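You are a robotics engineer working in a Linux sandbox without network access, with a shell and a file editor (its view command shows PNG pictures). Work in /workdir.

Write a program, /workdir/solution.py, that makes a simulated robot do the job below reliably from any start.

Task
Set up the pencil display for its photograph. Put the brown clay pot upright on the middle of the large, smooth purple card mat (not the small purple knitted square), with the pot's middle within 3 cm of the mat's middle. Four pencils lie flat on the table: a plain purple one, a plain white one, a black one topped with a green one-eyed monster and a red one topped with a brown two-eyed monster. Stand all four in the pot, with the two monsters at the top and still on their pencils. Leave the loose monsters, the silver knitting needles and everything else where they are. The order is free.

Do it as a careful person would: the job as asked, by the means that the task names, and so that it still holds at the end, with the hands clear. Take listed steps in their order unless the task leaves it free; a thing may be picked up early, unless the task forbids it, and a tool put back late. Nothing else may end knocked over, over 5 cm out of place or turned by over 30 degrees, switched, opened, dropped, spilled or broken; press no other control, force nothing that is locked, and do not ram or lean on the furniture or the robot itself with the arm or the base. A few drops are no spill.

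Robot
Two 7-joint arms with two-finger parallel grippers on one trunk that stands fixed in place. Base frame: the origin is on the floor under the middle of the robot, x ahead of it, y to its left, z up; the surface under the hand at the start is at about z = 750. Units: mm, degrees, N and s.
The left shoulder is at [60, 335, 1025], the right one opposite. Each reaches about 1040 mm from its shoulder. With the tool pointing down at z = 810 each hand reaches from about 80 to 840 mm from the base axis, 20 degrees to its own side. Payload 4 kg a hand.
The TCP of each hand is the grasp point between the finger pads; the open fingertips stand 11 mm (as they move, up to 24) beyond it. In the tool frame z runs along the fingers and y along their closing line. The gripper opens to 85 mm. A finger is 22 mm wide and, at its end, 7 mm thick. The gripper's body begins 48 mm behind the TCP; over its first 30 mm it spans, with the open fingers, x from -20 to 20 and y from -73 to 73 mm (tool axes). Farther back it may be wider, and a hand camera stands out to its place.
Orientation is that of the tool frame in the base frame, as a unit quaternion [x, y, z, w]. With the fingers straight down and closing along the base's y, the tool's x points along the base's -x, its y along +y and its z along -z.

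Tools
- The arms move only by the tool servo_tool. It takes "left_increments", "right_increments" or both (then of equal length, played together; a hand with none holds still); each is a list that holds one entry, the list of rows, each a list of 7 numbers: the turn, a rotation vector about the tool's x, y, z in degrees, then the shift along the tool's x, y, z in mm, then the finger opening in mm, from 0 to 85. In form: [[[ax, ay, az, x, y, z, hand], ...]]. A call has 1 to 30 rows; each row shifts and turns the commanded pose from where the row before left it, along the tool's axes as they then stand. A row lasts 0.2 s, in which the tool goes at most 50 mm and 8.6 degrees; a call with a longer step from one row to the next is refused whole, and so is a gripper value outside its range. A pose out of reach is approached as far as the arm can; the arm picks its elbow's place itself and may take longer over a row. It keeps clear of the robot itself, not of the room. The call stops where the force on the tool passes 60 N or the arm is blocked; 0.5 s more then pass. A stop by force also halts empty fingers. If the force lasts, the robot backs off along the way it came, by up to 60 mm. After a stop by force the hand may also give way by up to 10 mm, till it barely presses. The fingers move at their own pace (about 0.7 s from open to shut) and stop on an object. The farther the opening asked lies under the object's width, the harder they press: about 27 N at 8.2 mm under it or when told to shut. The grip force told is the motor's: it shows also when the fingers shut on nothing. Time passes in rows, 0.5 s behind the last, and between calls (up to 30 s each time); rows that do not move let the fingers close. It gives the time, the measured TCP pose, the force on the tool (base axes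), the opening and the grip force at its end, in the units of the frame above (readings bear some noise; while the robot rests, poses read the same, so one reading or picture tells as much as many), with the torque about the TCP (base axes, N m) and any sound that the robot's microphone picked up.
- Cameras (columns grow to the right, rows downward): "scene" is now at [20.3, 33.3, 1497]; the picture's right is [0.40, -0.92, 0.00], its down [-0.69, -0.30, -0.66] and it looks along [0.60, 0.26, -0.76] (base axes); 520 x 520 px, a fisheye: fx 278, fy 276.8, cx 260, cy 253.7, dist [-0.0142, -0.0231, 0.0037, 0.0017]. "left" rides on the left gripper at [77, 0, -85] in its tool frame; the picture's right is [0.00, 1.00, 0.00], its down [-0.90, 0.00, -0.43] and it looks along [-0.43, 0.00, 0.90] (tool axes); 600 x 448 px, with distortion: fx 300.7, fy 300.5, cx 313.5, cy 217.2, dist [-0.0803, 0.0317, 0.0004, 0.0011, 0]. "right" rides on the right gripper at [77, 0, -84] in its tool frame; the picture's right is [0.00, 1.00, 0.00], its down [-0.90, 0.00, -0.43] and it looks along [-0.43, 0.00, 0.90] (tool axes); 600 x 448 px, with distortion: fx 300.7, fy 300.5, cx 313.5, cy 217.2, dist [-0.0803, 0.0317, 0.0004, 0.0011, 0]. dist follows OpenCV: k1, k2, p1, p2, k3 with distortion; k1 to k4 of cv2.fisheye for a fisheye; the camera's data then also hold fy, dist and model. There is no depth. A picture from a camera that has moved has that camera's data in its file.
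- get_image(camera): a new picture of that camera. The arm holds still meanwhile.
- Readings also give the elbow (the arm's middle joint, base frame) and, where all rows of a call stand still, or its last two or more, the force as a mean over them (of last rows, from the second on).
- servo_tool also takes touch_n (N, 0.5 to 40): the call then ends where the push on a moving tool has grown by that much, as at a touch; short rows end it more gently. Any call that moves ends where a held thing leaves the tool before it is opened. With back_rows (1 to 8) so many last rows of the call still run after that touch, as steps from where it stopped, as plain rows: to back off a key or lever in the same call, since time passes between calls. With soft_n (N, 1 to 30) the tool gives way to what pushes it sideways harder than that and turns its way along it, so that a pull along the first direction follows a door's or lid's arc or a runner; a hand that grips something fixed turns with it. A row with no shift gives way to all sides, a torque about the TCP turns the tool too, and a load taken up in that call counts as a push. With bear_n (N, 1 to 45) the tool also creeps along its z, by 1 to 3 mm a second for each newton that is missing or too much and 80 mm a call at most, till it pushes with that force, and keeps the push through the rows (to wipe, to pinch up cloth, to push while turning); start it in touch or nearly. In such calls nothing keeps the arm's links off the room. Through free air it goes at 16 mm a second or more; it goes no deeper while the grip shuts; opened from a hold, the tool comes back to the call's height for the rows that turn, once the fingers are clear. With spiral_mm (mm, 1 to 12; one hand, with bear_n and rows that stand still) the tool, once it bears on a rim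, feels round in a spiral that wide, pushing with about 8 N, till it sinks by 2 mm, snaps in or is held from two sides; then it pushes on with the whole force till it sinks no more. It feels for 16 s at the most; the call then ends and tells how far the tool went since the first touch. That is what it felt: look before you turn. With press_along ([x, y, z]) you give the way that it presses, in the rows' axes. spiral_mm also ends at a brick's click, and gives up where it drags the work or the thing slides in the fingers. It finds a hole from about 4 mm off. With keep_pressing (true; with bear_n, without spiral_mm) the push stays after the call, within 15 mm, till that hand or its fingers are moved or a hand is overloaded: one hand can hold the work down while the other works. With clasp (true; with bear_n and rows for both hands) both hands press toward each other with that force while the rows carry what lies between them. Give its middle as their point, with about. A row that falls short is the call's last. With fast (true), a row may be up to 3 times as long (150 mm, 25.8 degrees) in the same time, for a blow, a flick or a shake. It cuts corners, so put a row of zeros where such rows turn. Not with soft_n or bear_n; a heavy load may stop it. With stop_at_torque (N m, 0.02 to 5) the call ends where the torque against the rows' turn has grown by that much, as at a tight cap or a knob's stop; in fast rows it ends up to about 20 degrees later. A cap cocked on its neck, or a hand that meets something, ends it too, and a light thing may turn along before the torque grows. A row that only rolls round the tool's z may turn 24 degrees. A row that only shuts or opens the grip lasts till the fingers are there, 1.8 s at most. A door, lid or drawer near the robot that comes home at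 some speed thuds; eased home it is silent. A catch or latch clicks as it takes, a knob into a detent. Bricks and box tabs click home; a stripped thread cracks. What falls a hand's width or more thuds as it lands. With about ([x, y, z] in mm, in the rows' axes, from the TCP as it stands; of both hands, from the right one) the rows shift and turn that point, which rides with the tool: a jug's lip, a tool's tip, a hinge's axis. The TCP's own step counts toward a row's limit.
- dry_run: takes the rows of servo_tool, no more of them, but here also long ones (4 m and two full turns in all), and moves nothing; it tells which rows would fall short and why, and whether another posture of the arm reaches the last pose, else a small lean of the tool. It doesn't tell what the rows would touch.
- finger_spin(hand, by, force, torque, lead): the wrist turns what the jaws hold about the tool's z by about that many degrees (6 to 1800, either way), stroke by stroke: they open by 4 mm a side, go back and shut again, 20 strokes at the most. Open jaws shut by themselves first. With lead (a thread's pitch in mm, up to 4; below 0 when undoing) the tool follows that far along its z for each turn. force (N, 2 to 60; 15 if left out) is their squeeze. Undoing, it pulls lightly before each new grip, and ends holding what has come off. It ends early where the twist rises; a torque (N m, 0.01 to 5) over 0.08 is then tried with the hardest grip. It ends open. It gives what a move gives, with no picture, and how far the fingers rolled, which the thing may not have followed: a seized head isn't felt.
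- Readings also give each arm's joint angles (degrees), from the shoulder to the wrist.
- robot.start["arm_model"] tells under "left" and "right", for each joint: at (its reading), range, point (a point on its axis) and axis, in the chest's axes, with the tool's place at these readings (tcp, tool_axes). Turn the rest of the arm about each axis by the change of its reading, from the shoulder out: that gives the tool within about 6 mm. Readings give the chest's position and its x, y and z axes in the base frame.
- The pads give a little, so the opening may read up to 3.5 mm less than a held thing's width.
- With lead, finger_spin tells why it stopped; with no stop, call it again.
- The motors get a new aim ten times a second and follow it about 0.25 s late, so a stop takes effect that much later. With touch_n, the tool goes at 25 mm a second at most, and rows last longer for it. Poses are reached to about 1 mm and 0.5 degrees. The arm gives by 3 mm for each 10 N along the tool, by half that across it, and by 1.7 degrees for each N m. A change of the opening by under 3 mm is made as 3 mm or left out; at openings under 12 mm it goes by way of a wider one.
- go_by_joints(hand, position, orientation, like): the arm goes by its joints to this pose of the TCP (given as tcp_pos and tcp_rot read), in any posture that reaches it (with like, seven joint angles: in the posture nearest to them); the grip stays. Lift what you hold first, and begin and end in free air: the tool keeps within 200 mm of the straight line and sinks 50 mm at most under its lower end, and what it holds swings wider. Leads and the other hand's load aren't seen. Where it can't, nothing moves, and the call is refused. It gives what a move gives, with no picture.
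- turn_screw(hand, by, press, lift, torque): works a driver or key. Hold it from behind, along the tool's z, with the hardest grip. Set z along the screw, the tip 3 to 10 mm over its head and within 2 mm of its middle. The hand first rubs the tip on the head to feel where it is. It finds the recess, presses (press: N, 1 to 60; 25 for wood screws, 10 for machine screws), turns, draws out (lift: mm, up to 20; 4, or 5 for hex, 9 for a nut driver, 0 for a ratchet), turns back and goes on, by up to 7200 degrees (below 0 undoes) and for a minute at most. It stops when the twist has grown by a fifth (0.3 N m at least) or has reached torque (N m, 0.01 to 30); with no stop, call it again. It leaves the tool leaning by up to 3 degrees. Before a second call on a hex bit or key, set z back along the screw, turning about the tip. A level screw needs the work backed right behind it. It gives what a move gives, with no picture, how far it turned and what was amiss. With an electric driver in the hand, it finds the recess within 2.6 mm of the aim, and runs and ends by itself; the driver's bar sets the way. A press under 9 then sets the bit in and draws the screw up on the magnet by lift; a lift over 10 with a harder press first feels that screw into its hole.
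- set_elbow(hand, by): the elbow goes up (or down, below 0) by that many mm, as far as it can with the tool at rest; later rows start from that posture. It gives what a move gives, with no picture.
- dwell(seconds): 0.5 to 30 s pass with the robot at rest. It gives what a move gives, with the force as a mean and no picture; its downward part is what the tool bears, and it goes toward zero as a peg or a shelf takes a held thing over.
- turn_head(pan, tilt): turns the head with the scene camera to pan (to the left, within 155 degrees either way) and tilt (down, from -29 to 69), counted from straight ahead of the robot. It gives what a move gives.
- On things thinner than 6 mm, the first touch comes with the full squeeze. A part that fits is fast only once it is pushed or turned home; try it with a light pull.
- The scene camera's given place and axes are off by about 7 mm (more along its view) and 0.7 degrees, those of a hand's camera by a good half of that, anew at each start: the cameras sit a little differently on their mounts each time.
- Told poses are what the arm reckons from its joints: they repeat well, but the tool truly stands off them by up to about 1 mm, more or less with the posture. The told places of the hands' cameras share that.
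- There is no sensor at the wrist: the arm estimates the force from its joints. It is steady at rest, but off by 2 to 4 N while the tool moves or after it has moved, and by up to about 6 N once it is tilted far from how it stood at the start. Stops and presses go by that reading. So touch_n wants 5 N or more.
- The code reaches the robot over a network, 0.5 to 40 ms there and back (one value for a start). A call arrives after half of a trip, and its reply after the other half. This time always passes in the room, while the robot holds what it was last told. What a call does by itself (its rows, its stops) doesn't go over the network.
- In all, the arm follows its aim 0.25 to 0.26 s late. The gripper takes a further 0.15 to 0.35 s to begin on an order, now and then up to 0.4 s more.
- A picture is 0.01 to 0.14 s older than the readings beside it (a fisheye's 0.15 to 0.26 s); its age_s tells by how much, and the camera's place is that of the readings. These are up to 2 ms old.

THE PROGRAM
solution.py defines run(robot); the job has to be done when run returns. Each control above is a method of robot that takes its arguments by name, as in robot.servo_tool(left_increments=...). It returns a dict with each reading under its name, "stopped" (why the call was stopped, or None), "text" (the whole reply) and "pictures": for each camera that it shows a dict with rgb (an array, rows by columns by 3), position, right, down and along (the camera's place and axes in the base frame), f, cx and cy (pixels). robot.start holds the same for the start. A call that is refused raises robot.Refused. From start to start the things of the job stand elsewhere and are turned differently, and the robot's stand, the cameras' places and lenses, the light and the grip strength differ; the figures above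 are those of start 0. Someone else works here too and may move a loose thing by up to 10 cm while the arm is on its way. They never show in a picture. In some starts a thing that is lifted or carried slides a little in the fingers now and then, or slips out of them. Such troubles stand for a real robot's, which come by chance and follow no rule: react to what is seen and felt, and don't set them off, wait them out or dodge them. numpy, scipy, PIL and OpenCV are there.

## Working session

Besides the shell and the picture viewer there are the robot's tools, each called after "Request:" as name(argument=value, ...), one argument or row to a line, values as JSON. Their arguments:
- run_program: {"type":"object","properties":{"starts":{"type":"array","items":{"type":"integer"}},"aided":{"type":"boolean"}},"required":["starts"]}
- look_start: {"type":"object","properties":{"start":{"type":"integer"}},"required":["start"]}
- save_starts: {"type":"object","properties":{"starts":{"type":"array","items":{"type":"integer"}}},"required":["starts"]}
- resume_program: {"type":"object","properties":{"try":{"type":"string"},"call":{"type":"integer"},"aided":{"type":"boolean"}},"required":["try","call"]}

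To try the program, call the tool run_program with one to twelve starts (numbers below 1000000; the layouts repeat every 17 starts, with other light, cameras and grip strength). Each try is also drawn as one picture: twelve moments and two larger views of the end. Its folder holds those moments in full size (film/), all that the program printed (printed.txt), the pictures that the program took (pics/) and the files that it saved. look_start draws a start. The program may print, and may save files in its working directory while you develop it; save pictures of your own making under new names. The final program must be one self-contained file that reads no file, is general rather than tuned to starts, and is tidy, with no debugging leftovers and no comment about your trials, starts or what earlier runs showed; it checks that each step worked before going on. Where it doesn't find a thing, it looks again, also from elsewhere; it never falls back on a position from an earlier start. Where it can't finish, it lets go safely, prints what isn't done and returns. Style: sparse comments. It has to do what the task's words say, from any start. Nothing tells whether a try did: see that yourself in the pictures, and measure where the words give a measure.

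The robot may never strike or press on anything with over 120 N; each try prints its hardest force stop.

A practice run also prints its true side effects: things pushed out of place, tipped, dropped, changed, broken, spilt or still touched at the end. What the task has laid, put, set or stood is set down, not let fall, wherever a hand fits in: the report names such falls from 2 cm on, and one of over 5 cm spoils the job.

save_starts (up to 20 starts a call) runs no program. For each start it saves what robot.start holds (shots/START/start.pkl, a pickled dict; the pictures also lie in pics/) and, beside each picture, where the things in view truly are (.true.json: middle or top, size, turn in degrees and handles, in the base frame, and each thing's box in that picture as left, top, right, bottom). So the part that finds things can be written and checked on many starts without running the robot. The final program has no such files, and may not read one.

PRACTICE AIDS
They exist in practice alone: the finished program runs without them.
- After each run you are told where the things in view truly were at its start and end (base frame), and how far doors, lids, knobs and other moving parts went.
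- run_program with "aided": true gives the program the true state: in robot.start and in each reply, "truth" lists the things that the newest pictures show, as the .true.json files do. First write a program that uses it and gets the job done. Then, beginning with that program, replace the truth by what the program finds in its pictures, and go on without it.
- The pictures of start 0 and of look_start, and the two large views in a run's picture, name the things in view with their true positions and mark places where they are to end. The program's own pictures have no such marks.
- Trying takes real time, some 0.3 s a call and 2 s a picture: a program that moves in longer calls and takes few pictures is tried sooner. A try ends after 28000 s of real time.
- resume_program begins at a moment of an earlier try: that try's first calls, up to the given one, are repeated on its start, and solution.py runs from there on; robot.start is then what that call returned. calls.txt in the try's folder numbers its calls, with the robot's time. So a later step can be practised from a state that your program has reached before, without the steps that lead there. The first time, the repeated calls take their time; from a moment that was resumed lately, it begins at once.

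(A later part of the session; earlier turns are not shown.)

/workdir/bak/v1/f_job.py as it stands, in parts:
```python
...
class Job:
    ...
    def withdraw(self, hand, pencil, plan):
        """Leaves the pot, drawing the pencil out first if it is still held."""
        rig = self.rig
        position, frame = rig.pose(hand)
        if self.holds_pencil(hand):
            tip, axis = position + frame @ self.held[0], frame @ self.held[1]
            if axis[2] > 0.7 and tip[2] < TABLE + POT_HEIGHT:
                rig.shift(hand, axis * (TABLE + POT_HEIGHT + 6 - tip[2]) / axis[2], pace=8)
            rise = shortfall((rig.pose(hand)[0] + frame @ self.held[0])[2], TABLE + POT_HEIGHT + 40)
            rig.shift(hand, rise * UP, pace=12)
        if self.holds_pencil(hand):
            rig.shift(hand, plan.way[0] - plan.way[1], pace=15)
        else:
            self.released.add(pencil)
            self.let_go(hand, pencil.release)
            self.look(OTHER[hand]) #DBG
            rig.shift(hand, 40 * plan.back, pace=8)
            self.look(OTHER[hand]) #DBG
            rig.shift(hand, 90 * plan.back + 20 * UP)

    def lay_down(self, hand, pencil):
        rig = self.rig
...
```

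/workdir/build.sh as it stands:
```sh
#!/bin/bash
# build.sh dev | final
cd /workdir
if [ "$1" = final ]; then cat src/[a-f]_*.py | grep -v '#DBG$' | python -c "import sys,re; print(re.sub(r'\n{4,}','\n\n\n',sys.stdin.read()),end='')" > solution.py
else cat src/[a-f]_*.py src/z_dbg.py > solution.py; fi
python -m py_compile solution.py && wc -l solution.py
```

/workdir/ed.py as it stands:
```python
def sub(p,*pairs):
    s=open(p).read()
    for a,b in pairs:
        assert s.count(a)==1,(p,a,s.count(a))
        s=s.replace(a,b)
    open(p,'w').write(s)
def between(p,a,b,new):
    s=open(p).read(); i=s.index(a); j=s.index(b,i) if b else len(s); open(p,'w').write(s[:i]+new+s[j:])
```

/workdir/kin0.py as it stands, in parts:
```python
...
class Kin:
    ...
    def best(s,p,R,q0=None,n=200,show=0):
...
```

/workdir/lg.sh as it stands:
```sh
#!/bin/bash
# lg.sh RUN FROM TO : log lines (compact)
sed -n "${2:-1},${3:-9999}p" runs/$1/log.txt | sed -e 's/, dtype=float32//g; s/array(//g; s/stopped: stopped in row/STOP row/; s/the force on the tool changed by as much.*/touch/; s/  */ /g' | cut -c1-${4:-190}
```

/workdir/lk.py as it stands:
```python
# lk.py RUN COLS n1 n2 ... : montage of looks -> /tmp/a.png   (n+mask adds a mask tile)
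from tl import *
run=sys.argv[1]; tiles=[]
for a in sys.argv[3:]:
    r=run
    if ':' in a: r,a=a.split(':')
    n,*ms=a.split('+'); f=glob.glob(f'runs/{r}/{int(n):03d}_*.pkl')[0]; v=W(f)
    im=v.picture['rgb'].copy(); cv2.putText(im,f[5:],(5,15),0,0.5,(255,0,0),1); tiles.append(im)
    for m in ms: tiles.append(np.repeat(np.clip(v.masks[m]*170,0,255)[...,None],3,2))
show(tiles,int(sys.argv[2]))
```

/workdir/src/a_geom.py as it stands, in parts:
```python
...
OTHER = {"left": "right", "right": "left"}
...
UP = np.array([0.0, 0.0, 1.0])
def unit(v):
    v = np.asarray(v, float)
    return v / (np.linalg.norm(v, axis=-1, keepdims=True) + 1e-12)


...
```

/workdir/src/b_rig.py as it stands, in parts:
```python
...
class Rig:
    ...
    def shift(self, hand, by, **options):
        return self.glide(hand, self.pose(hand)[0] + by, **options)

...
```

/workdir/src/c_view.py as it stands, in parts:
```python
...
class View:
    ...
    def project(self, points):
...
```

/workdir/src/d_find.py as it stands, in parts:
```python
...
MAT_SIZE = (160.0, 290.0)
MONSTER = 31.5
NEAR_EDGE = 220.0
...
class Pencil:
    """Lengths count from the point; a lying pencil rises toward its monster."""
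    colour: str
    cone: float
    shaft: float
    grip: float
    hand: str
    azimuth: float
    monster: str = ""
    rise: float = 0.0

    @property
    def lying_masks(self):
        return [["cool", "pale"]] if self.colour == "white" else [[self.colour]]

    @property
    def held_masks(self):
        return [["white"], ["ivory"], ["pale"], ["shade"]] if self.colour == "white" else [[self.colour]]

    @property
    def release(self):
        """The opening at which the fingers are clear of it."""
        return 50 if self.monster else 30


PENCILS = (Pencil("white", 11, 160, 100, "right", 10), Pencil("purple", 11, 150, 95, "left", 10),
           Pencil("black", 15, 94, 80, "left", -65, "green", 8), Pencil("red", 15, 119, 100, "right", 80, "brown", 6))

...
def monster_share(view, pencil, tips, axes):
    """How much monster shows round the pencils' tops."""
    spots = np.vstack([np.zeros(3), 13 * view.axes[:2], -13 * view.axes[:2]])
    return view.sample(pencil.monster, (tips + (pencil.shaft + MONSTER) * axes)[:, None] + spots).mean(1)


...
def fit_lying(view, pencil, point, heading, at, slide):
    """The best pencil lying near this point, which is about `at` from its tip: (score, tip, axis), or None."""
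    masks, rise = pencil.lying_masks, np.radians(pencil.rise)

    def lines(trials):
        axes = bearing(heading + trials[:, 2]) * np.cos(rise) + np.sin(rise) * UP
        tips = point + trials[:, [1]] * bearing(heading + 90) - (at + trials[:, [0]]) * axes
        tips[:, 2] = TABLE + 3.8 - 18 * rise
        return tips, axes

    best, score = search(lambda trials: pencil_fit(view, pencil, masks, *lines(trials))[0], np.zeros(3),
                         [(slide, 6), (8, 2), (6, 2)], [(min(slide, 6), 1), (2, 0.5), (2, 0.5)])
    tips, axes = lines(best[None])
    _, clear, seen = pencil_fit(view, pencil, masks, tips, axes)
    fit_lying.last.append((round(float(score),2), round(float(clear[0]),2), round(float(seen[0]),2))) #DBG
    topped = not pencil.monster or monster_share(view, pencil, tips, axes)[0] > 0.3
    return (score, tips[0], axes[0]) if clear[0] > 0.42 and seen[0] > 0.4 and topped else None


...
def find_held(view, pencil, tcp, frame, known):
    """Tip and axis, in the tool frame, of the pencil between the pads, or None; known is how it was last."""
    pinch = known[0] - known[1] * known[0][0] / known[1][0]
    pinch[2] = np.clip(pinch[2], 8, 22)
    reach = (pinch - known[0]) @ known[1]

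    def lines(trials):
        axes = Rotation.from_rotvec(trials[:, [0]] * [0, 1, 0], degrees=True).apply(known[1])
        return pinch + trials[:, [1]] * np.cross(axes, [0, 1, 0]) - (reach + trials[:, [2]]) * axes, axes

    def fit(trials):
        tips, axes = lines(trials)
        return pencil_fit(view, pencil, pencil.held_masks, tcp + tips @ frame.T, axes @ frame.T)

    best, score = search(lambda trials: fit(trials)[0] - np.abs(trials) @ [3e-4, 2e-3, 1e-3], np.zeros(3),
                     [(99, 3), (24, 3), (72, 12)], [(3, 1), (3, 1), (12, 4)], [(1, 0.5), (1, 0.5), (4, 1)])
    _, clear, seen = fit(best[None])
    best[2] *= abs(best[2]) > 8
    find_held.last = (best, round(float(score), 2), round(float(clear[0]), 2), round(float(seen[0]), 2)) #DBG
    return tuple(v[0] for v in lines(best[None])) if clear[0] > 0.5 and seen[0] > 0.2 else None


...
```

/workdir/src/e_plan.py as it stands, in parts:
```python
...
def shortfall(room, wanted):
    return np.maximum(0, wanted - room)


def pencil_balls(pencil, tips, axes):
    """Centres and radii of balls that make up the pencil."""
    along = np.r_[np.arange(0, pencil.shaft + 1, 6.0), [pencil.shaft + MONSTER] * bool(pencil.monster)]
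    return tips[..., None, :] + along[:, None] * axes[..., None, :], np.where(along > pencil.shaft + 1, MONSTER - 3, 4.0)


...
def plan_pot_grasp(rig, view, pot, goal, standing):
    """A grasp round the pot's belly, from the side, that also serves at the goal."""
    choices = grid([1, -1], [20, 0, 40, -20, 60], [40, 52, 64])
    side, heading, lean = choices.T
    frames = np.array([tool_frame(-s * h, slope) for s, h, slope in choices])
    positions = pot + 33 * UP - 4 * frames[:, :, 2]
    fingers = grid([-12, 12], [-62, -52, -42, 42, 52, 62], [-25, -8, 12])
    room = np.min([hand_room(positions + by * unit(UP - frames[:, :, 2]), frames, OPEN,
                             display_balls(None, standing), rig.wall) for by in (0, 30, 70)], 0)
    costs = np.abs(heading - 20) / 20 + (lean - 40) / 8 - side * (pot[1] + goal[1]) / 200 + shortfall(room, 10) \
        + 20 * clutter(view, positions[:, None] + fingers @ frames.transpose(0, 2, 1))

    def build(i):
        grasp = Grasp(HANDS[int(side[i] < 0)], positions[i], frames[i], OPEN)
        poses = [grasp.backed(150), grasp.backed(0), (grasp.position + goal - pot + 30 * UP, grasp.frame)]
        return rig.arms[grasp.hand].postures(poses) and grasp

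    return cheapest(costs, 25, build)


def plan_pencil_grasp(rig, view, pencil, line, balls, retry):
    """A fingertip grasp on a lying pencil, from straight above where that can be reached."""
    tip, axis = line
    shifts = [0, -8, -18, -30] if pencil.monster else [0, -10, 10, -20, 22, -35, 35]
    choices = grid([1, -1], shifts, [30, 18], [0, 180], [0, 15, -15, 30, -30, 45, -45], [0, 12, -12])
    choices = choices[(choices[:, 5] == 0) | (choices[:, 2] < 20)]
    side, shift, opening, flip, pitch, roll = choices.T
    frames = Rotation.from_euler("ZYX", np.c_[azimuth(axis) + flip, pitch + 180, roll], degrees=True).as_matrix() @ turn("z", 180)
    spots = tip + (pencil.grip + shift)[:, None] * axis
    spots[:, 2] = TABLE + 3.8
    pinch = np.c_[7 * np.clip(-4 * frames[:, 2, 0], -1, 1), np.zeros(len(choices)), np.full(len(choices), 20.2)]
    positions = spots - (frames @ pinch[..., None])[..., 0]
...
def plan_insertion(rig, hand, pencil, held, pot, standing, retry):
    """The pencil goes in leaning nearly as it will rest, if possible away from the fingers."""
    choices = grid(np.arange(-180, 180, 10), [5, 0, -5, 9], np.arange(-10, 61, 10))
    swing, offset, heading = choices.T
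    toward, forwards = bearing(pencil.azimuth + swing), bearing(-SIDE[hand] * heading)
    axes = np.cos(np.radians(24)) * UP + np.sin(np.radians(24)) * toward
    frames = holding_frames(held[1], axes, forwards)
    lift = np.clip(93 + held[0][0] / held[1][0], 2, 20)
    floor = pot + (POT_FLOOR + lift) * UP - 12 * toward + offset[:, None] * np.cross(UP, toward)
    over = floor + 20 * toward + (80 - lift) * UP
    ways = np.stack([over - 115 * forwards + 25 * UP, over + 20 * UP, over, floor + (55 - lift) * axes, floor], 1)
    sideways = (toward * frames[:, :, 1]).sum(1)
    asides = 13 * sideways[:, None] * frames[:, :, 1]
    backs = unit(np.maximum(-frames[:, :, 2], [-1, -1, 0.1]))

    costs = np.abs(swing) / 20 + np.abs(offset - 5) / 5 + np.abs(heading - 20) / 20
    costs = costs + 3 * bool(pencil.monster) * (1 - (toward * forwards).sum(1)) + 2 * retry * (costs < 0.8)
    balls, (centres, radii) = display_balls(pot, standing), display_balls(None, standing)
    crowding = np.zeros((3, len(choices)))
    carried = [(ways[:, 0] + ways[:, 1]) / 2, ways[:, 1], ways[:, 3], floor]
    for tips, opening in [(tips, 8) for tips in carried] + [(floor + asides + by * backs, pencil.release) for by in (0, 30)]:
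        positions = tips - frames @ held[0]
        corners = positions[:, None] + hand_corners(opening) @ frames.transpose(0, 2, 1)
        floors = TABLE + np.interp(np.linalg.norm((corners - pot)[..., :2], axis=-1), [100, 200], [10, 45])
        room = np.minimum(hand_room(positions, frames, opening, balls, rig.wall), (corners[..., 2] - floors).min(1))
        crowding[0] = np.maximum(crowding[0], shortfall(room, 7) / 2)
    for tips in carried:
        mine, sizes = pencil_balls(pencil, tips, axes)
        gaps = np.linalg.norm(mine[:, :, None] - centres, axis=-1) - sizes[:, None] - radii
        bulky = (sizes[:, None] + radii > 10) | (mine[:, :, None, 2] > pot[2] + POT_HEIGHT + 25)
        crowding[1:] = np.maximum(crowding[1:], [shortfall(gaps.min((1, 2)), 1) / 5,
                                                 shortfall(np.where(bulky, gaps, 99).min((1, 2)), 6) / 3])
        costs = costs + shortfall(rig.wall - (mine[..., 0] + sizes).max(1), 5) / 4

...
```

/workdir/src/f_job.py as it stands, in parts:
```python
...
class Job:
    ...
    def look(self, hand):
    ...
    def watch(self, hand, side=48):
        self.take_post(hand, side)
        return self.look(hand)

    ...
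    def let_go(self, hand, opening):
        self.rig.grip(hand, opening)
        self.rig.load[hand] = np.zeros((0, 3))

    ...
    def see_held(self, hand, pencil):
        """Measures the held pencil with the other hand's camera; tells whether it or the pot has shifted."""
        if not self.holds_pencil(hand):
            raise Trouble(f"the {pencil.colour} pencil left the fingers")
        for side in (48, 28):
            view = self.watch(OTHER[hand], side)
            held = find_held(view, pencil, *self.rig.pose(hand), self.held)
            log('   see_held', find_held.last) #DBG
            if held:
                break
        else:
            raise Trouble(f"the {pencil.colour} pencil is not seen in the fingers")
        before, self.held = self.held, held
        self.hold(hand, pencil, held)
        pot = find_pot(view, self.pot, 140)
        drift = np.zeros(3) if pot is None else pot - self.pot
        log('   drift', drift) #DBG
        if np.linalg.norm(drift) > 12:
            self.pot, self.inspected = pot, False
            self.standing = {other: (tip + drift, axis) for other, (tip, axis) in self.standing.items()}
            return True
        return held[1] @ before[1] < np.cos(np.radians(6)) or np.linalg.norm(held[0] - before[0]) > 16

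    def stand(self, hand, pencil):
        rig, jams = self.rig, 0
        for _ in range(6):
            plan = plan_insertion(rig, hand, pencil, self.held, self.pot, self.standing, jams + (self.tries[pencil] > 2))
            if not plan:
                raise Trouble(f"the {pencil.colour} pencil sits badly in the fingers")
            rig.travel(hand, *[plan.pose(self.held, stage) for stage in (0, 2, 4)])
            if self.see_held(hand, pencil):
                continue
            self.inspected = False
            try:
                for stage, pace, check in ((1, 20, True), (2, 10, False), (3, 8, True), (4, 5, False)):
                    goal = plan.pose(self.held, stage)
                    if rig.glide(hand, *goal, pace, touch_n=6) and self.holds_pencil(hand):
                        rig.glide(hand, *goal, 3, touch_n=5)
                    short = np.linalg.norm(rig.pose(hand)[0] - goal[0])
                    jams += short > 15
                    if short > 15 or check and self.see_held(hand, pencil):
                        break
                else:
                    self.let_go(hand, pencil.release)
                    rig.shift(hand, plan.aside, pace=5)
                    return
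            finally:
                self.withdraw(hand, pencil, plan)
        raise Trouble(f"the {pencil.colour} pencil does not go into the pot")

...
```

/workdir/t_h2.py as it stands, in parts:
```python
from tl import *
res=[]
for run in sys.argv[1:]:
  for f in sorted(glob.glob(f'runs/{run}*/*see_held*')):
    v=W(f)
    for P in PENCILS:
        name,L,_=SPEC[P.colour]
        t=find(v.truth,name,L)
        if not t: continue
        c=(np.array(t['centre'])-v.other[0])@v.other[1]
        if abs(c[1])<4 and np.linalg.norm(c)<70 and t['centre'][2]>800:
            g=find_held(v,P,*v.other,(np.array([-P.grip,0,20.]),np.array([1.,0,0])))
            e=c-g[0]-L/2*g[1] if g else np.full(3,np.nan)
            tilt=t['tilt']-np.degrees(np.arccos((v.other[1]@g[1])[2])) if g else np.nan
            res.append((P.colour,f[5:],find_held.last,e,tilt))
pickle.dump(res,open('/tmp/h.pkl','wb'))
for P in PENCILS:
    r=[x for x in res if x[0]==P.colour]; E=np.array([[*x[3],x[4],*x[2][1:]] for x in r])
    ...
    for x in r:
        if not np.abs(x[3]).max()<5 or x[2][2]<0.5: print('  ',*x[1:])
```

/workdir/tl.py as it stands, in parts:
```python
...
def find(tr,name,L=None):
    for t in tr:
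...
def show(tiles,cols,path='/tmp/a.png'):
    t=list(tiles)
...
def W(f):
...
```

View /workdir/runs/012_start15/film.png

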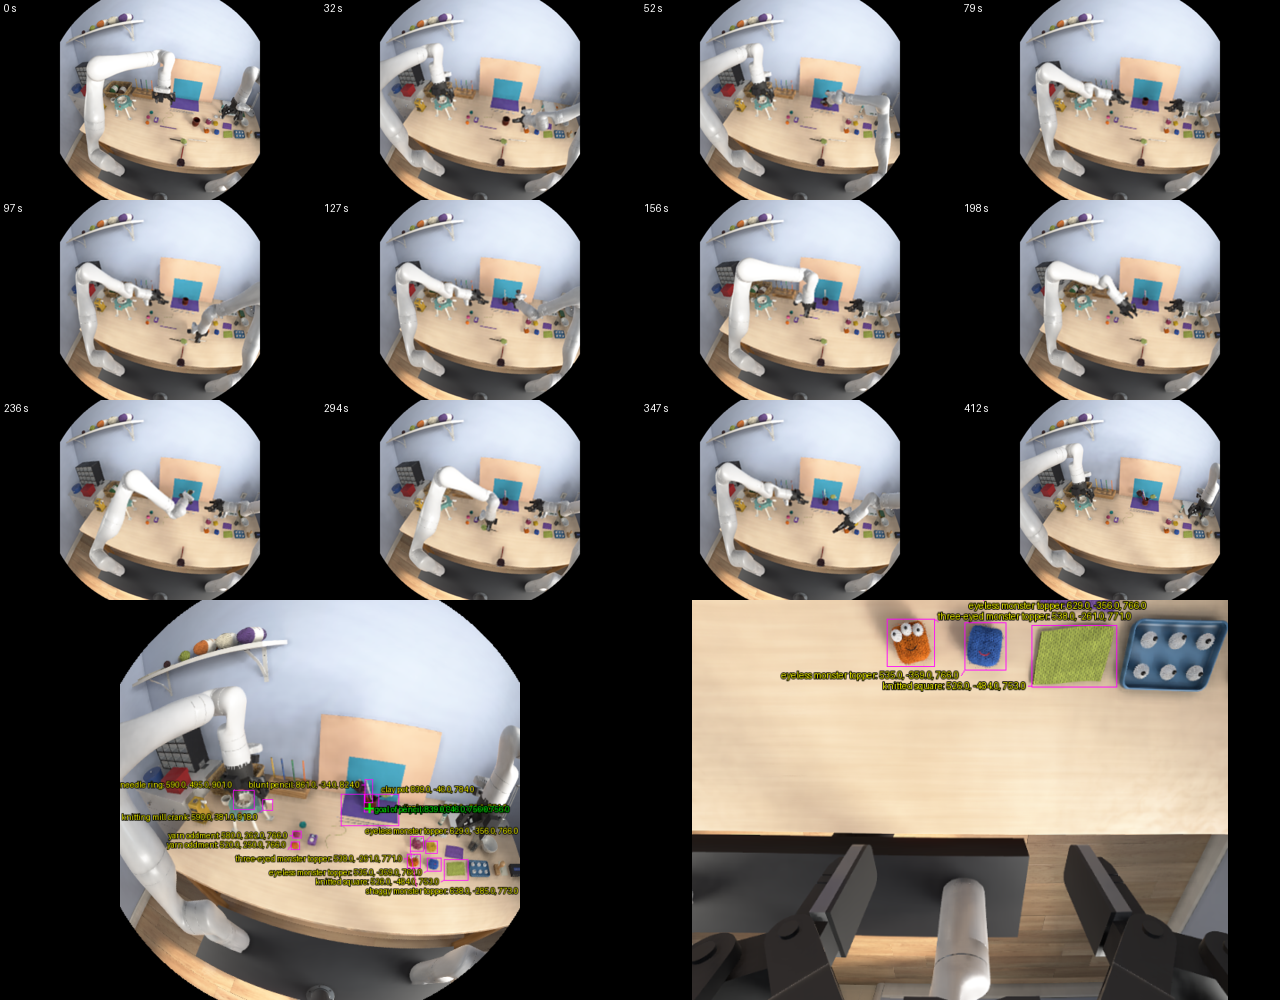

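```bash
cd /workdir && for r in 012_start15 012_start24 012_start22 012_start14 011_start6 011_start7; do echo "== $r"; n=$(grep -n "> stand .* black" runs/$r/log.txt | head -1 | cut -d: -f1); ./lg.sh $r $((n-1)) $((n+34)) 200 | grep -v "see_held (\|drift\|plan cost\|standing?\|descend\|reach_p" | sed 's/ red(.*//' | head -22; done
```

```text
== 012_start15
 held ([-79. , -0. , 23.9]), [ 1. , 0. , -0.1])) 6.6
> stand left black t214 cpu7
 insertion [-10 5 20] [0. 1.5 0. ]
 t224 left travel [736. -42. 937.] 4 [ 18. 55. -33. 94. -41. -54. 68.] dq4 far56
 look 41 see_held right t224 pot(839,-46,784)/0 white(863,-38,822)/35 purple(857,-31,820)/33 black(745,-38,919)/23
 helderr black [-3.3 0.2 -0.8] tilt-1 held [-78.9 0. 24.8] [ 1. 0. -0.2] False
 look 42 see_held right t229 pot(839,-46,784)/0 white(863,-38,822)/35 purple(857,-31,820)/33 black(851,-78,914)/23
 helderr black [-3.2 0.3 -0.4] tilt1 held [-78.5 0. 27.1] [ 1. 0. -0.2] False
 look 43 see_held right t232 pot(839,-46,784)/0 white(863,-38,822)/35 purple(857,-31,820)/33 black(849,-74,866)/23
 goal near other arm -10.487924643992073
 goal near other arm -10.487924643691187
 goal near other arm -10.487924643640298
> withdraw left black t232 cpu8
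> lay_down left black t236 cpu8
 t250 left travel [500. 60. 908.] 3 [ 11. 38. -32. 85. 19. 61. -136.] dq1 far170
 STOP row 21 (left hand): touch
TROUBLE the right arm finds no free way
> inspect t265 cpu8
 t272 left travel [658. 128. 949.] 2 [-24. 43. -32. 104. -84. 29. -45.] dq1 far228
 look 44 sight_pot left t272 pot(839,-46,784)/0 white(863,-38,822)/35 purple(857,-31,820)/33 black(501,43,761)/82
 look 45 sight_pot right t272 pot(839,-46,784)/0 white(863,-38,822)/35 purple(857,-31,820)/33 black(501,43,761)/82
 pot [0.4 0. 0. ] [[-1., 1., 0.]), [3. , 2.5, 0. ])]
== 012_start24
 held ([-78.7, 0. , 23.8]), [ 1. , -0. , -0.1])) 6.9
> stand left black t208 cpu7
 insertion [-10 5 20] [0.2 1.2 0. ]
 t218 left travel [733. 7. 937.] 4 [ 13. 53. -34. 101. -36. -55. 64.] dq4 far57
 look 38 see_held right t218 pot(837,2,784)/0 white(861,9,822)/35 purple(855,16,820)/33 black(741,10,919)/23
 helderr black [-3.5 0.5 -0.8] tilt-2 held [-78.9 0. 22. ] [ 1. 0. -0.1] False
 look 39 see_held right t223 pot(837,2,784)/0 white(861,9,822)/35 purple(855,16,820)/33 black(850,-29,913)/23
 helderr black [-3.4 0.7 -0.5] tilt1 held [-78.2 0. 26.6] [ 1. 0. -0.2] False
 look 40 see_held right t226 pot(837,2,784)/0 white(861,9,822)/35 purple(855,16,820)/33 black(846,-25,866)/23
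 helderr black [-3.4 0.5 1.4] tilt0 held [-79. 0. 22.4] [ 1. 0. -0.2] False
> withdraw left black t232 cpu8
> inspect t236 cpu8
 t244 left travel [657. 176. 949.] 3 [-25. 42. -25. 104. -80. 37. -46.] dq0 far228
 look 41 sight_pot left t244 pot(848,8,784)/0 white(874,11,823)/34 purple(862,27,823)/27 black(844,-11,814)/38
 look 42 sight_pot right t244 pot(848,8,784)/0 white(874,11,823)/34 purple(862,27,823)/27 black(844,-11,814)/38
 pot [11.5 5.5 0. ] [[11., 6., 0.]), [11.5, 5.5, 0. ])]
 t251 left travel [590. 51. 949.] 2 [ 5. 35. -37. 126. -31. -44. -144.] dq2 far95
 look 43 inspect left t251 pot(848,8,784)/0 white(874,11,823)/34 purple(862,27,823)/27 black(844,-11,814)/38
 = mat [835. 1. 750.] pot [848.7 8.1 750. ] [('black', -100, 36), ('purple', 22, 27), ('white', 22, 34)]
> move_pencil red t251 cpu9
 t263 right travel [281. -22. 899.] 3 [ 23. 26. -42. 111. 22. 51. 101.] dq1 far47
== 012_start22
 held ([-79.1, 0. , 23.8]), [ 1. , 0. , -0.1])) 7.5
> stand left black t204 cpu7
 insertion [ 0 0 20] [0.1 1.3 0. ]
 t212 left travel [737. -49. 938.] 4 [ 20. 53. -33. 92. -48. -50. 71.] dq4 far56
 look 39 see_held right t212 pot(837,-53,784)/0 white(861,-46,822)/35 purple(855,-40,820)/33 black(745,-46,919)/24
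 helderr black [-3.2 0.4 -0.5] tilt1 held [-78.6 0. 27.1] [ 1. 0. -0.2] False
 look 40 see_held right t218 pot(837,-53,784)/0 white(861,-46,822)/35 purple(855,-40,820)/33 black(849,-84,916)/23
 helderr black [-3.2 -0.1 -3. ] tilt-1 held [-78.9 0. 25.6] [ 1. 0. -0.1] False
 look 41 see_held right t221 pot(837,-53,784)/0 white(861,-46,822)/35 purple(855,-40,820)/33 black(850,-82,866)/24
 helderr black [-3.3 -0.1 -2.4] tilt-1 held [-78.9 0. 25.6] [ 1. 0. -0.1] False
> withdraw left black t226 cpu8
> inspect t231 cpu8
 t238 left travel [657. 122. 949.] 3 [-24. 44. -34. 104. -85. 28. -43.] dq0 far228
 look 42 sight_pot left t238 pot(837,-53,784)/0 white(861,-47,823)/34 purple(845,-31,824)/25 black(838,-74,818)/45
 look 43 sight_pot right t238 pot(837,-53,784)/0 white(861,-47,823)/34 purple(845,-31,824)/25 black(838,-74,818)/45
 pot [-0.2 -0.1 0. ] [[-1. , 0.5, 0. ]), [1., 1., 0.])]
 = mat [835.9 -52.8 750. ] pot [838.6 -53.9 750. ] [('purple', 26, 26), ('black', -78, 34), ('white', 29, 33)]
> move_pencil red t238 cpu9
 t250 right travel [282. -74. 899.] 2 [ 15. 22. -44. 118. 20. 48. 107.] dq2 far241
== 012_start14
 held ([-80.2, -0. , 23.4]), [ 1. , 0. , -0.1])) 7.1
> stand left black t203 cpu7
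 insertion [-10 5 20] [0.5 0.9 0. ]
 t212 left travel [734. 5. 938.] 4 [ 12. 53. -34. 101. -35. -56. 64.] dq3 far56
 look 37 see_held right t212 pot(838,2,784)/0 white(863,2,823)/34 purple(854,18,819)/34 black(742,9,920)/23
 helderr black [-2.8 0.5 -1.9] tilt-0 held [-80. 0. 24.8] [ 1. 0. -0.1] False
 look 38 see_held right t217 pot(838,2,784)/0 white(863,2,823)/34 purple(854,18,819)/34 black(849,-30,914)/23
 helderr black [-2.5 1. -1.5] tilt-0 held [-79.9 0. 25.5] [ 1. 0. -0.2] False
 look 39 see_held right t220 pot(838,2,784)/0 white(863,2,823)/34 purple(854,18,819)/34 black(848,-27,867)/23
 helderr black [-2.9 0.8 -1.7] tilt-1 held [-80.2 0. 23.2] [ 1. 0. -0.1] False
> withdraw left black t225 cpu8
> inspect t231 cpu8
 t239 left travel [656. 176. 949.] 3 [-26. 42. -26. 104. -80. 37. -47.] dq1 far229
 look 40 sight_pot left t239 pot(838,2,784)/0 white(864,3,825)/31 purple(849,22,820)/32 black(841,-17,813)/37
 look 41 sight_pot right t239 pot(838,2,784)/0 white(864,3,825)/31 purple(849,22,820)/32 black(841,-17,813)/37
 pot [ 0.1 -0.2 0. ] [[-1., 1., 0.]), [ 0. , -0.5, 0. ])]
 = mat [834.6 0.6 750. ] pot [838.5 1.4 750. ] [('white', 25, 32), ('black', -82, 35), ('purple', 37, 32)]
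> move_pencil red t239 cpu9
 t250 right travel [282. -22. 899.] 2 [ 23. 26. -42. 111. 22. 51. 101.] dq1 far241
== 011_start6
 held ([-78.7, -0. , 23.4]), [ 1. , 0. , -0.1])) 6.7
> stand left black t241 cpu9
 insertion [ 0 5 10] [2.9 1.3 0. ]
 t250 left travel [734. -12. 937.] 4 [ 21. 55. -33. 93. -50. -62. 69.] dq4 far22
 look 46 see_held right t250 pot(837,2,784)/0 white(861,7,822)/35 purple(855,15,820)/32 black(742,-7,921)/23
 helderr black [-5.3 -0.2 -0.5] tilt-0 held [-74.5 0. 24.3] [ 1. 0. -0.2] False
 look 47 see_held right t255 pot(837,2,784)/0 white(861,7,822)/35 purple(855,15,820)/32 black(853,-26,912)/23
 helderr black [-4.3 -0.3 2.3] tilt1 held [-75.5 0. 25. ] [ 1. 0. -0.2] False
 look 48 see_held right t258 pot(837,2,784)/0 white(861,7,822)/35 purple(855,15,820)/32 black(852,-26,864)/23
 helderr black [-8.3 0.2 0.6] tilt1 held [-71.2 0. 25.9] [ 1. 0. -0.2] False
> withdraw left black t264 cpu10
> inspect t269 cpu10
 t276 left travel [658. 176. 949.] 3 [-25. 42. -25. 103. -80. 37. -47.] dq1 far228
 look 49 sight_pot left t276 pot(846,-17,784)/0 white(868,-10,830)/36 purple(847,5,819)/34 black(857,-32,813)/33
 look 50 sight_pot right t276 pot(846,-17,784)/0 white(868,-10,830)/36 purple(847,5,819)/34 black(857,-32,813)/33
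 pot [ 9.3 -18.5 0. ] [[ 10.5, -20. , 0. ]), [ 9.5, -18. , 0. ])]
 = mat [836.8 1.3 750. ] pot [846.9 -16.6 750. ] [('white', 18, 26), ('black', -73, 30), ('purple', 83, 35)]
> move_pencil red t276 cpu11
 t288 right travel [283. -25. 899.] 2 [ 24. 26. -41. 111. 22. 51. 103.] dq1 far243
== 011_start7
 held ([-78.7, -0. , 22.9]), [ 1. , 0. , -0.1])) 6.8
> stand left black t267 cpu11
 insertion [ 0 5 10] [2.3 1.3 0. ]
 t276 left travel [732. -12. 937.] 4 [ 21. 55. -33. 94. -50. -63. 68.] dq4 far21
 look 50 see_held right t276 pot(835,3,784)/0 white(859,12,822)/35 purple(853,18,820)/33 black(741,-6,921)/23
 helderr black [-4.7 -0.8 0.2] tilt-0 held [-74.4 0. 24.4] [ 1. 0. -0.2] False
 look 51 see_held right t282 pot(835,3,784)/0 white(859,12,822)/35 purple(853,18,820)/33 black(850,-27,914)/23
 helderr black [ 2.9 -0.4 -2.6] tilt-1 held [-82.3 0. 25.8] [ 1. 0. -0.2] False
 look 52 see_held right t284 pot(835,3,784)/0 white(859,12,822)/35 purple(853,18,820)/33 black(851,-27,871)/23
 helderr black [-3.6 -0.1 -1.2] tilt-1 held [-76.4 0. 24.4] [ 1. 0. -0.2] False
> withdraw left black t290 cpu11
> inspect t295 cpu11
 t303 left travel [657. 177. 949.] 3 [-26. 42. -26. 104. -80. 36. -46.] dq1 far228
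 look 53 sight_pot left t303 pot(844,-19,784)/0 white(869,-21,822)/35 purple(830,3,824)/34 black(811,-74,798)/118
 look 54 sight_pot right t303 pot(844,-19,784)/0 white(869,-21,822)/35 purple(830,3,824)/34 black(811,-74,798)/118
 pot [ 8.3 -20.2 0. ] [[ 9. , -20.5, 0. ]), [ 6. , -22.5, 0. ])]
 t310 left travel [591. 52. 949.] 2 [ 4. 35. -37. 126. -30. -44. -145.] dq1 far96
 look 55 inspect left t310 pot(844,-19,784)/0 white(869,-21,822)/35 purple(830,3,824)/34 black(811,-74,798)/118
 t317 right travel [ 612. -109. 949.] 3 [ -26. 42. -51. 123. 2. -26. -144.] dq5 far3
 look 56 inspect right t317 pot(844,-19,784)/0 white(869,-21,822)/35 purple(830,3,824)/34 black(811,-74,798)/118
 = mat [835.8 2.4 750. ] pot [843.2 -17.9 750. ] [('purple', 97, 33), ('white', 4, 35)]
> move_pencil black t317 cpu12
```

```bash
cd /workdir && grep -h -A1 "> stand" runs/012_*/log.txt | grep -v "^--" | paste - - | awk '{print $3,$4,$8,$9,$10,$11,$12,$13,$14,$15}' | sort | column -c 200; ./lg.sh 012_start15 140 152 | grep "see_held ("; python lk.py 012_start15 3 42 43+black 012_start24:39 012_start24:40 012_start24:42
```

```text
 see_held ([ 1. , -0.5, -0. ]), 0.71, 1.0, 0.64)
 see_held ([ 2. , -0.5, -0. ]), 0.78, 0.95, 0.68)
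 see_held ([ 0., -2., -0.]), 0.44, 0.49, 0.62)bash: column: command not found
```

View /tmp/a.png

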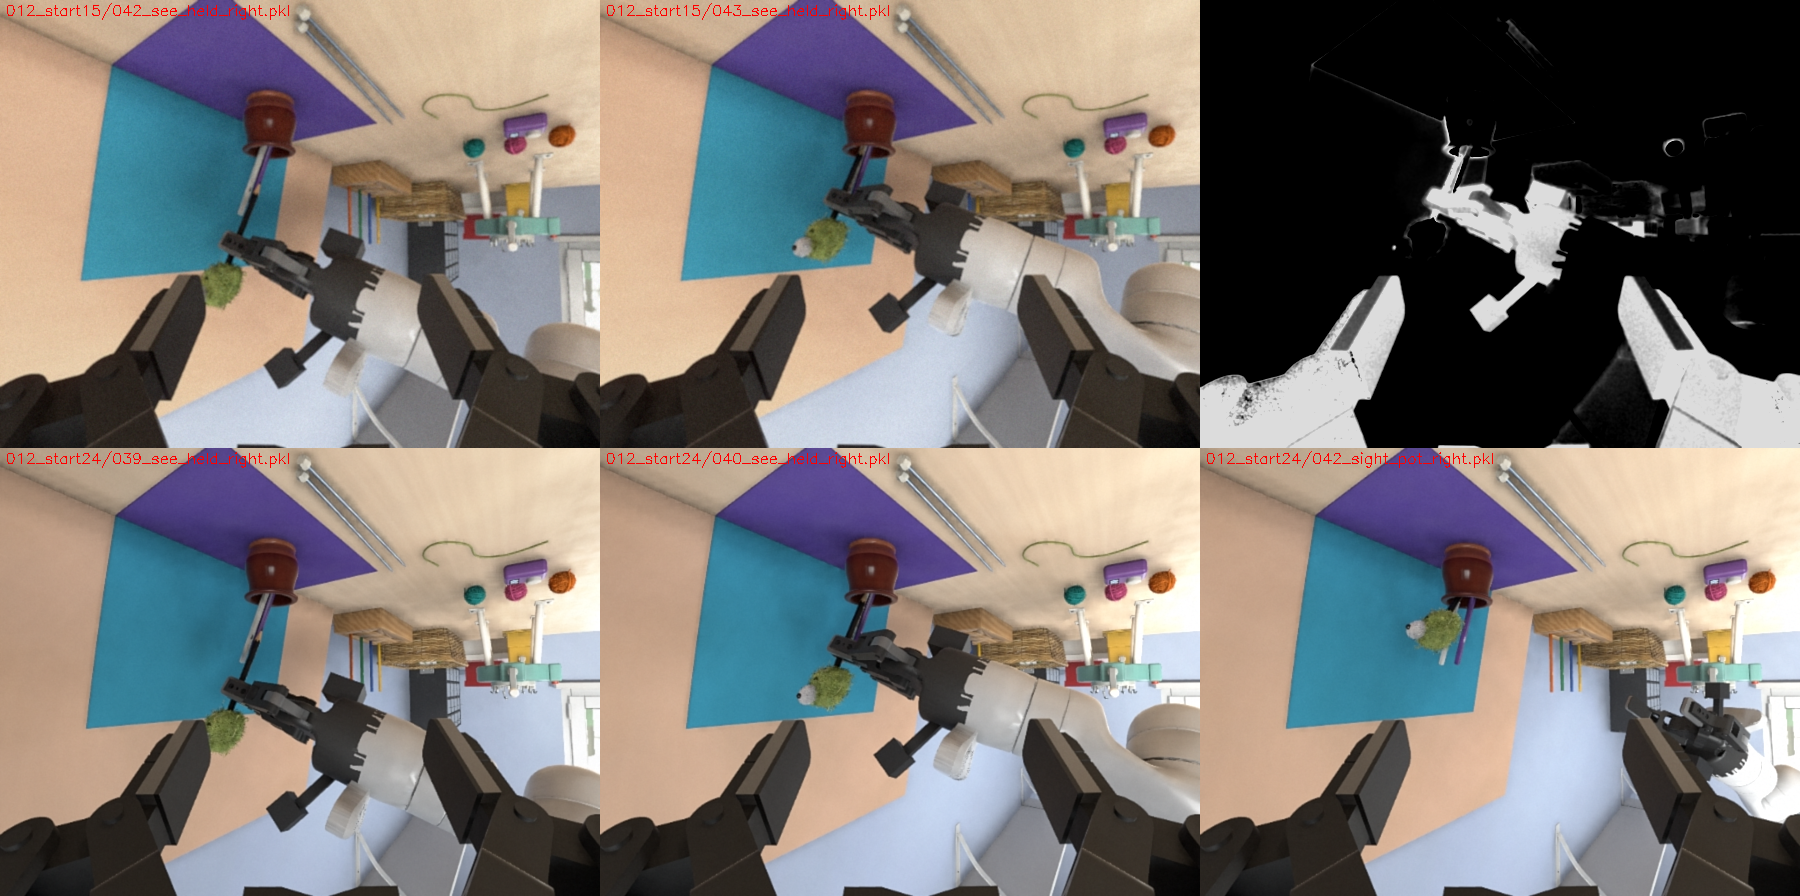

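```bash
cd /workdir && grep -h -A1 "> stand" runs/012_*/log.txt | grep -v "^--" | paste - - | awk '{print $4,$8,$9,$10,$11,$12,$13,$14,$15}' | sort | uniq -c; python - <<'E'
from tl import *
tiles=[]
for r in('012_start24','012_start14'):
  for f in sorted(glob.glob(f'runs/{r}/*descend_left*'))[-3:]+sorted(glob.glob(f'runs/{r}/*see_held_right*'))[-3:-2]+sorted(glob.glob(f'runs/{r}/*descend_right*'))[-1:]+sorted(glob.glob(f'runs/{r}/*see_held_left*'))[-3:-2]:
    v=W(f); red=('descend_right' in f or 'held_left' in f)
    t=find(v.truth,'pencil',157 if red else 135); m=find(v.truth,'two-eyed monster topper' if red else 'one-eyed monster topper')
    if r=='012_start24' and 'descend' in f: print(m,t)
    c=np.array(t['centre']); ax=unit(np.array(m['centre'])-c); L=t['size'][2]
    if 'held' in f:
        pass
    p=v.project(c+ax*35); S=3 if 'descend' in f else 6; w=450//S
    im=cv2.resize(cv2.getRectSubPix(v.picture['rgb'],(w,w),(float(p[0]),float(p[1]))),None,fx=S,fy=S,interpolation=cv2.INTER_CUBIC)
    for s in range(80,161,10):
        q=(v.project(c+ax*(s-L/2))-p)*S+225
        cv2.circle(im,tuple(q.astype(int).tolist()),3,(255,255,0) if s in(100,130) else (255,0,255),-1)
    tiles.append(im)
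show(tiles[:6]+tiles[9:10]+tiles[11:],4)
E
```

```text
      1 black [ 0 0 20] [0.1 1.3 0. ]
      1 black [ 0 0 20] [0.2 1.3 0. ]
      1 black [ 0 0 20] [0.5 1.1 0. ]
      1 black [ 0 0 20] [0.6 1.2 0. ]
      1 black [ 0 5 10] [0.3 1.2 0. ]
      1 black [-10 0 20] [0.1 1.1 0. ] 
      1 black [-10 5 20] [0. 1.5 0. ] 
      1 black [-10 5 20] [0.2 1.2 0. ] 
      1 black [-10 5 20] [0.5 0.9 0. ] 
      4 purple [10 9 20] [0. 0.3 0. ] 
      1 purple [10 9 20] [0. 0.6 0. ] 
      1 purple [10 9 20] [0. 0.7 0. ] 
      1 purple [10 9 20] [0.1 0.6 0. ] 
      1 purple [30 5 20] [0. 1.2 0. ] 
      1 red [ 0 5 20] [0.7 0.6 0. ]
      1 red [ 0 9 10] [0. 1.1 0. ]
      1 red [ 0 9 10] [0.7 1. 0. ]
      1 red [10 9 10] [0. 1.3 0. ] 
      1 red [10 9 20] [0. 0.5 0. ] 
      1 red [10 9 20] [0. 1.2 0. ] 
      1 red [20 5 20] [0. 0.7 0. ] 
      1 red [20 9 20] [0. 0.8 0. ] 
      8 white [ 0 5 20] [0. 0. 0.] 
{'name': 'one-eyed monster topper', 'centre': [403.0, -26.0, 765.0], 'size': [43.0, 49.0, 51.0], 'yaw': -14.0, 'tilt': 82, 'foot_top_z': [729.0, 801.0]} {'name': 'pencil', 'centre': [413.0, 36.0, 761.0], 'size': [7.0, 8.0, 135.0], 'yaw': -14.0, 'tilt': 82, 'foot_top_z': [746.0, 776.0]}
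{'name': 'one-eyed monster topper', 'centre': [403.0, -26.0, 765.0], 'size': [43.0, 49.0, 51.0], 'yaw': -14.0, 'tilt': 82, 'foot_top_z': [729.0, 801.0]} {'name': 'pencil', 'centre': [413.0, 36.0, 761.0], 'size': [7.0, 8.0, 135.0], 'yaw': -14.0, 'tilt': 82, 'foot_top_z': [746.0, 776.0]}
{'name': 'one-eyed monster topper', 'centre': [403.0, -26.0, 765.0], 'size': [43.0, 49.0, 51.0], 'yaw': -14.0, 'tilt': 82, 'foot_top_z': [729.0, 801.0]} {'name': 'pencil', 'centre': [413.0, 36.0, 761.0], 'size': [7.0, 8.0, 135.0], 'yaw': -14.0, 'tilt': 82, 'foot_top_z': [746.0, 776.0]}
{'name': 'two-eyed monster topper', 'centre': [230.0, -26.0, 763.0], 'size': [47.0, 42.0, 56.0], 'yaw': -92.0, 'tilt': 84, 'foot_top_z': [739.0, 788.0]} {'name': 'pencil', 'centre': [309.0, -25.0, 759.0], 'size': [8.0, 7.0, 157.0], 'yaw': -92.0, 'tilt': 84, 'foot_top_z': [748.0, 771.0]}
```

View /tmp/a.png

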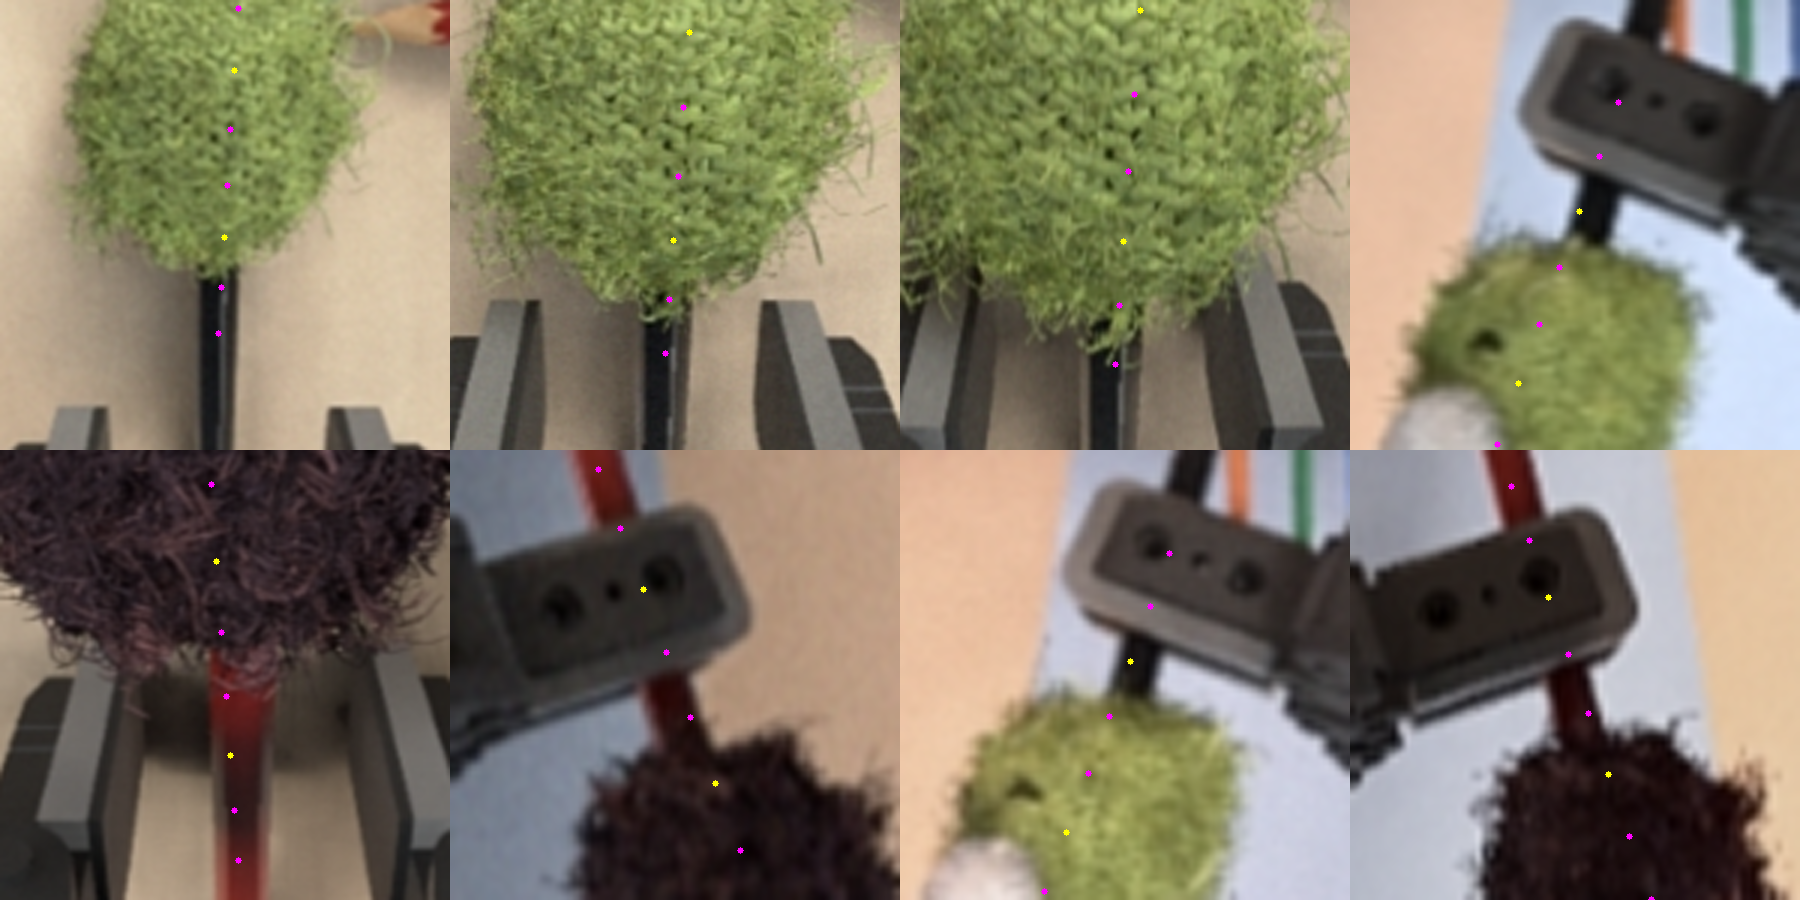

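```bash
cd /workdir && python - <<'E'
from ed import *
sub('src/d_find.py',
('''
    @property
    def release(self):
        """The opening at which the fingers are clear of it."""
        return 50 if self.monster else 30
''',''),
('Pencil("black", 15, 94, 80, "left", -65, "green", 8), Pencil("red", 15, 119, 100, "right", 80, "brown", 6)','Pencil("black", 18, 96, 88, "left", -65, "green", 8), Pencil("red", 18, 121, 104, "right", 80, "brown", 6)'),
('MONSTER = 31.5','MONSTER, MONSTER_RADIUS = 32.0, 25.0\nRELEASE = 32.0'),
('''    return tuple(v[0] for v in lines(best[None])) if clear[0] > 0.5 and seen[0] > 0.2 else None
''','''    tips, axes = lines(best[None])
    topped = pencil.monster and monster_share(view, pencil, tcp + tips @ frame.T, axes @ frame.T)[0] > 0.5
    return (tips[0], axes[0]) if clear[0] > (0.2 if topped else 0.5) and seen[0] > 0.2 else None
'''))
sub('src/e_plan.py',
("np.where(along > pencil.shaft + 1, MONSTER - 3, 4.0)","np.where(along > pencil.shaft + 1, MONSTER_RADIUS, 4.0)"),
("shifts = [0, -8, -18, -30] if","shifts = [0, -5, -12, -25] if"),
('''[5, 0, -5, 9], np.arange(-10, 61, 10))
    swing, offset, heading = choices.T''','''[5, 0, -5, 9], np.arange(-10, 61, 10), [24, 17])
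    swing, offset, heading, lean = choices.T'''),
("axes = np.cos(np.radians(24)) * UP + np.sin(np.radians(24)) * toward","axes = unit(UP + np.tan(np.radians(lean))[:, None] * toward)"),
("np.clip(93 + held[0][0] / held[1][0], 2, 20)","np.clip(86 + held[0][0] / held[1][0], 1, 15)"),
("np.abs(heading - 20) / 20\n    costs = costs + 3","np.abs(heading - 20) / 20 + (24 - lean) / 7\n    costs = costs + 3"),
("(floor + asides + by * backs, pencil.release) for by in (0, 30)]:","(floor + by, RELEASE) for by in (0, asides, asides + 30 * backs)]:"),
("shortfall(room, 7) / 2)","shortfall(room, 8) / 2 + shortfall(room, 4))"),
)
sub('src/f_job.py',
("""        for side in (48, 28):
            view = self.watch(OTHER[hand], side)
""","""        for side in (48, 28, 62):
            try:
                view = self.watch(OTHER[hand], side)
            except Trouble:
                continue
"""),
("""                    self.let_go(hand, pencil.release)
                    rig.shift(hand, plan.aside, pace=5)
""","""                    self.look(OTHER[hand]) #DBG
                    self.let_go(hand, RELEASE)
                    self.look(OTHER[hand]) #DBG
                    rig.shift(hand, plan.aside, pace=5)
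                    self.look(OTHER[hand]) #DBG
"""),
("self.let_go(hand, pencil.release)","self.let_go(hand, RELEASE)"))
E
./build.sh dev; python t_h2.py 012 | tail -22
```

```text
1318 solution.py
   012_start15/052_see_held_right.pkl (array([ 8.5, -7. , -0. ]), 0.6, 0.72, 0.68) [ 5.4  0.1 -3. ] -0.8255577819926359
   012_start15/053_see_held_right.pkl (array([ 12.5, -10.5,  -0. ]), 0.51, 0.63, 0.64) [ 5.9 -0.1 -0.7] 1.713639424117126
   012_start16/044_see_held_right.pkl (array([ 9., -9., -0.]), 0.7, 0.87, 0.68) [ 5.3  0.7 -1.2] 0.4960360306866427
   012_start17/042_see_held_right.pkl (array([ 7., -6., -0.]), 0.79, 1.0, 0.68) [ 6.3 -0.4 -3. ] 0.34875907871102996
   012_start17/043_see_held_right.pkl (array([ 6. , -4.5, -0. ]), 0.72, 0.96, 0.62) [ 6.7  0.  -4.3] 0.051990678003505764
   012_start17/044_see_held_right.pkl (array([ 11., -10.,   0.]), 0.43, 0.64, 0.41) [ 7.7  0.  -1.3] 1.9095574535951805
   012_start22/039_see_held_right.pkl (array([ 9.5, -6. , -0. ]), 0.77, 1.0, 0.66) [ 5.8  0.4 -3. ] 0.6325928205345228
   012_start22/040_see_held_right.pkl (array([ 7.5, -5. , -0. ]), 0.75, 0.95, 0.68) [ 5.8 -0.1 -4.3] -1.199804747152335
   012_start22/041_see_held_right.pkl (array([  8.,  -5., -11.]), 0.51, 0.6, 0.66) [-5.2 -0.1 -2.3] -0.4900128346191863
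   012_start23/043_see_held_right.pkl (array([ 5. , -7.5, -0. ]), 0.8, 1.0, 0.69) [ 5.2  0.3 -0.3] 0.056531395810687
   012_start23/044_see_held_right.pkl (array([ 4., -7., -0.]), 0.77, 0.97, 0.68) [ 5.5  0.9 -0.6] -0.9835936770371454
   012_start24/038_see_held_right.pkl (array([ 7.5, -8. , -0. ]), 0.71, 0.94, 0.64) [ 5.9  0.5 -1.9] -1.3862260723505742
   012_start24/039_see_held_right.pkl (array([11., -9., -0.]), 0.75, 0.96, 0.67) [ 6.4  0.7 -2.4] 0.37798258290969855
   012_start24/040_see_held_right.pkl (array([  9.5, -10.5,  -0. ]), 0.63, 0.79, 0.68) [ 6.2  0.5 -0.3] 0.07450242081728575
   012_start28/037_see_held_right.pkl (array([ 9., -8., -0.]), 0.73, 0.93, 0.68) [ 7.1 -0.3 -1.2] 0.5810396716984272
   012_start28/039_see_held_right.pkl (array([  9.5,  -9. , -16. ]), 0.61, 0.81, 0.62) [-8.9 -0.2  1.5] 0.9865188704118459
red 24 nan 0
[[ -0.8  -2.5  -3.5  -1.1  50.   81.   32. ]
 [ -0.4  -1.7  -3.2  -0.4  58.5  91.3  45.2]
 [  1.3  -0.5  -1.4  -0.1  79.   96.   72. ]
 [  3.6   0.5  -0.3   0.2  81.   98.7  73. ]
 [  4.7   0.5   0.1   0.5  82.  100.   77. ]]
```

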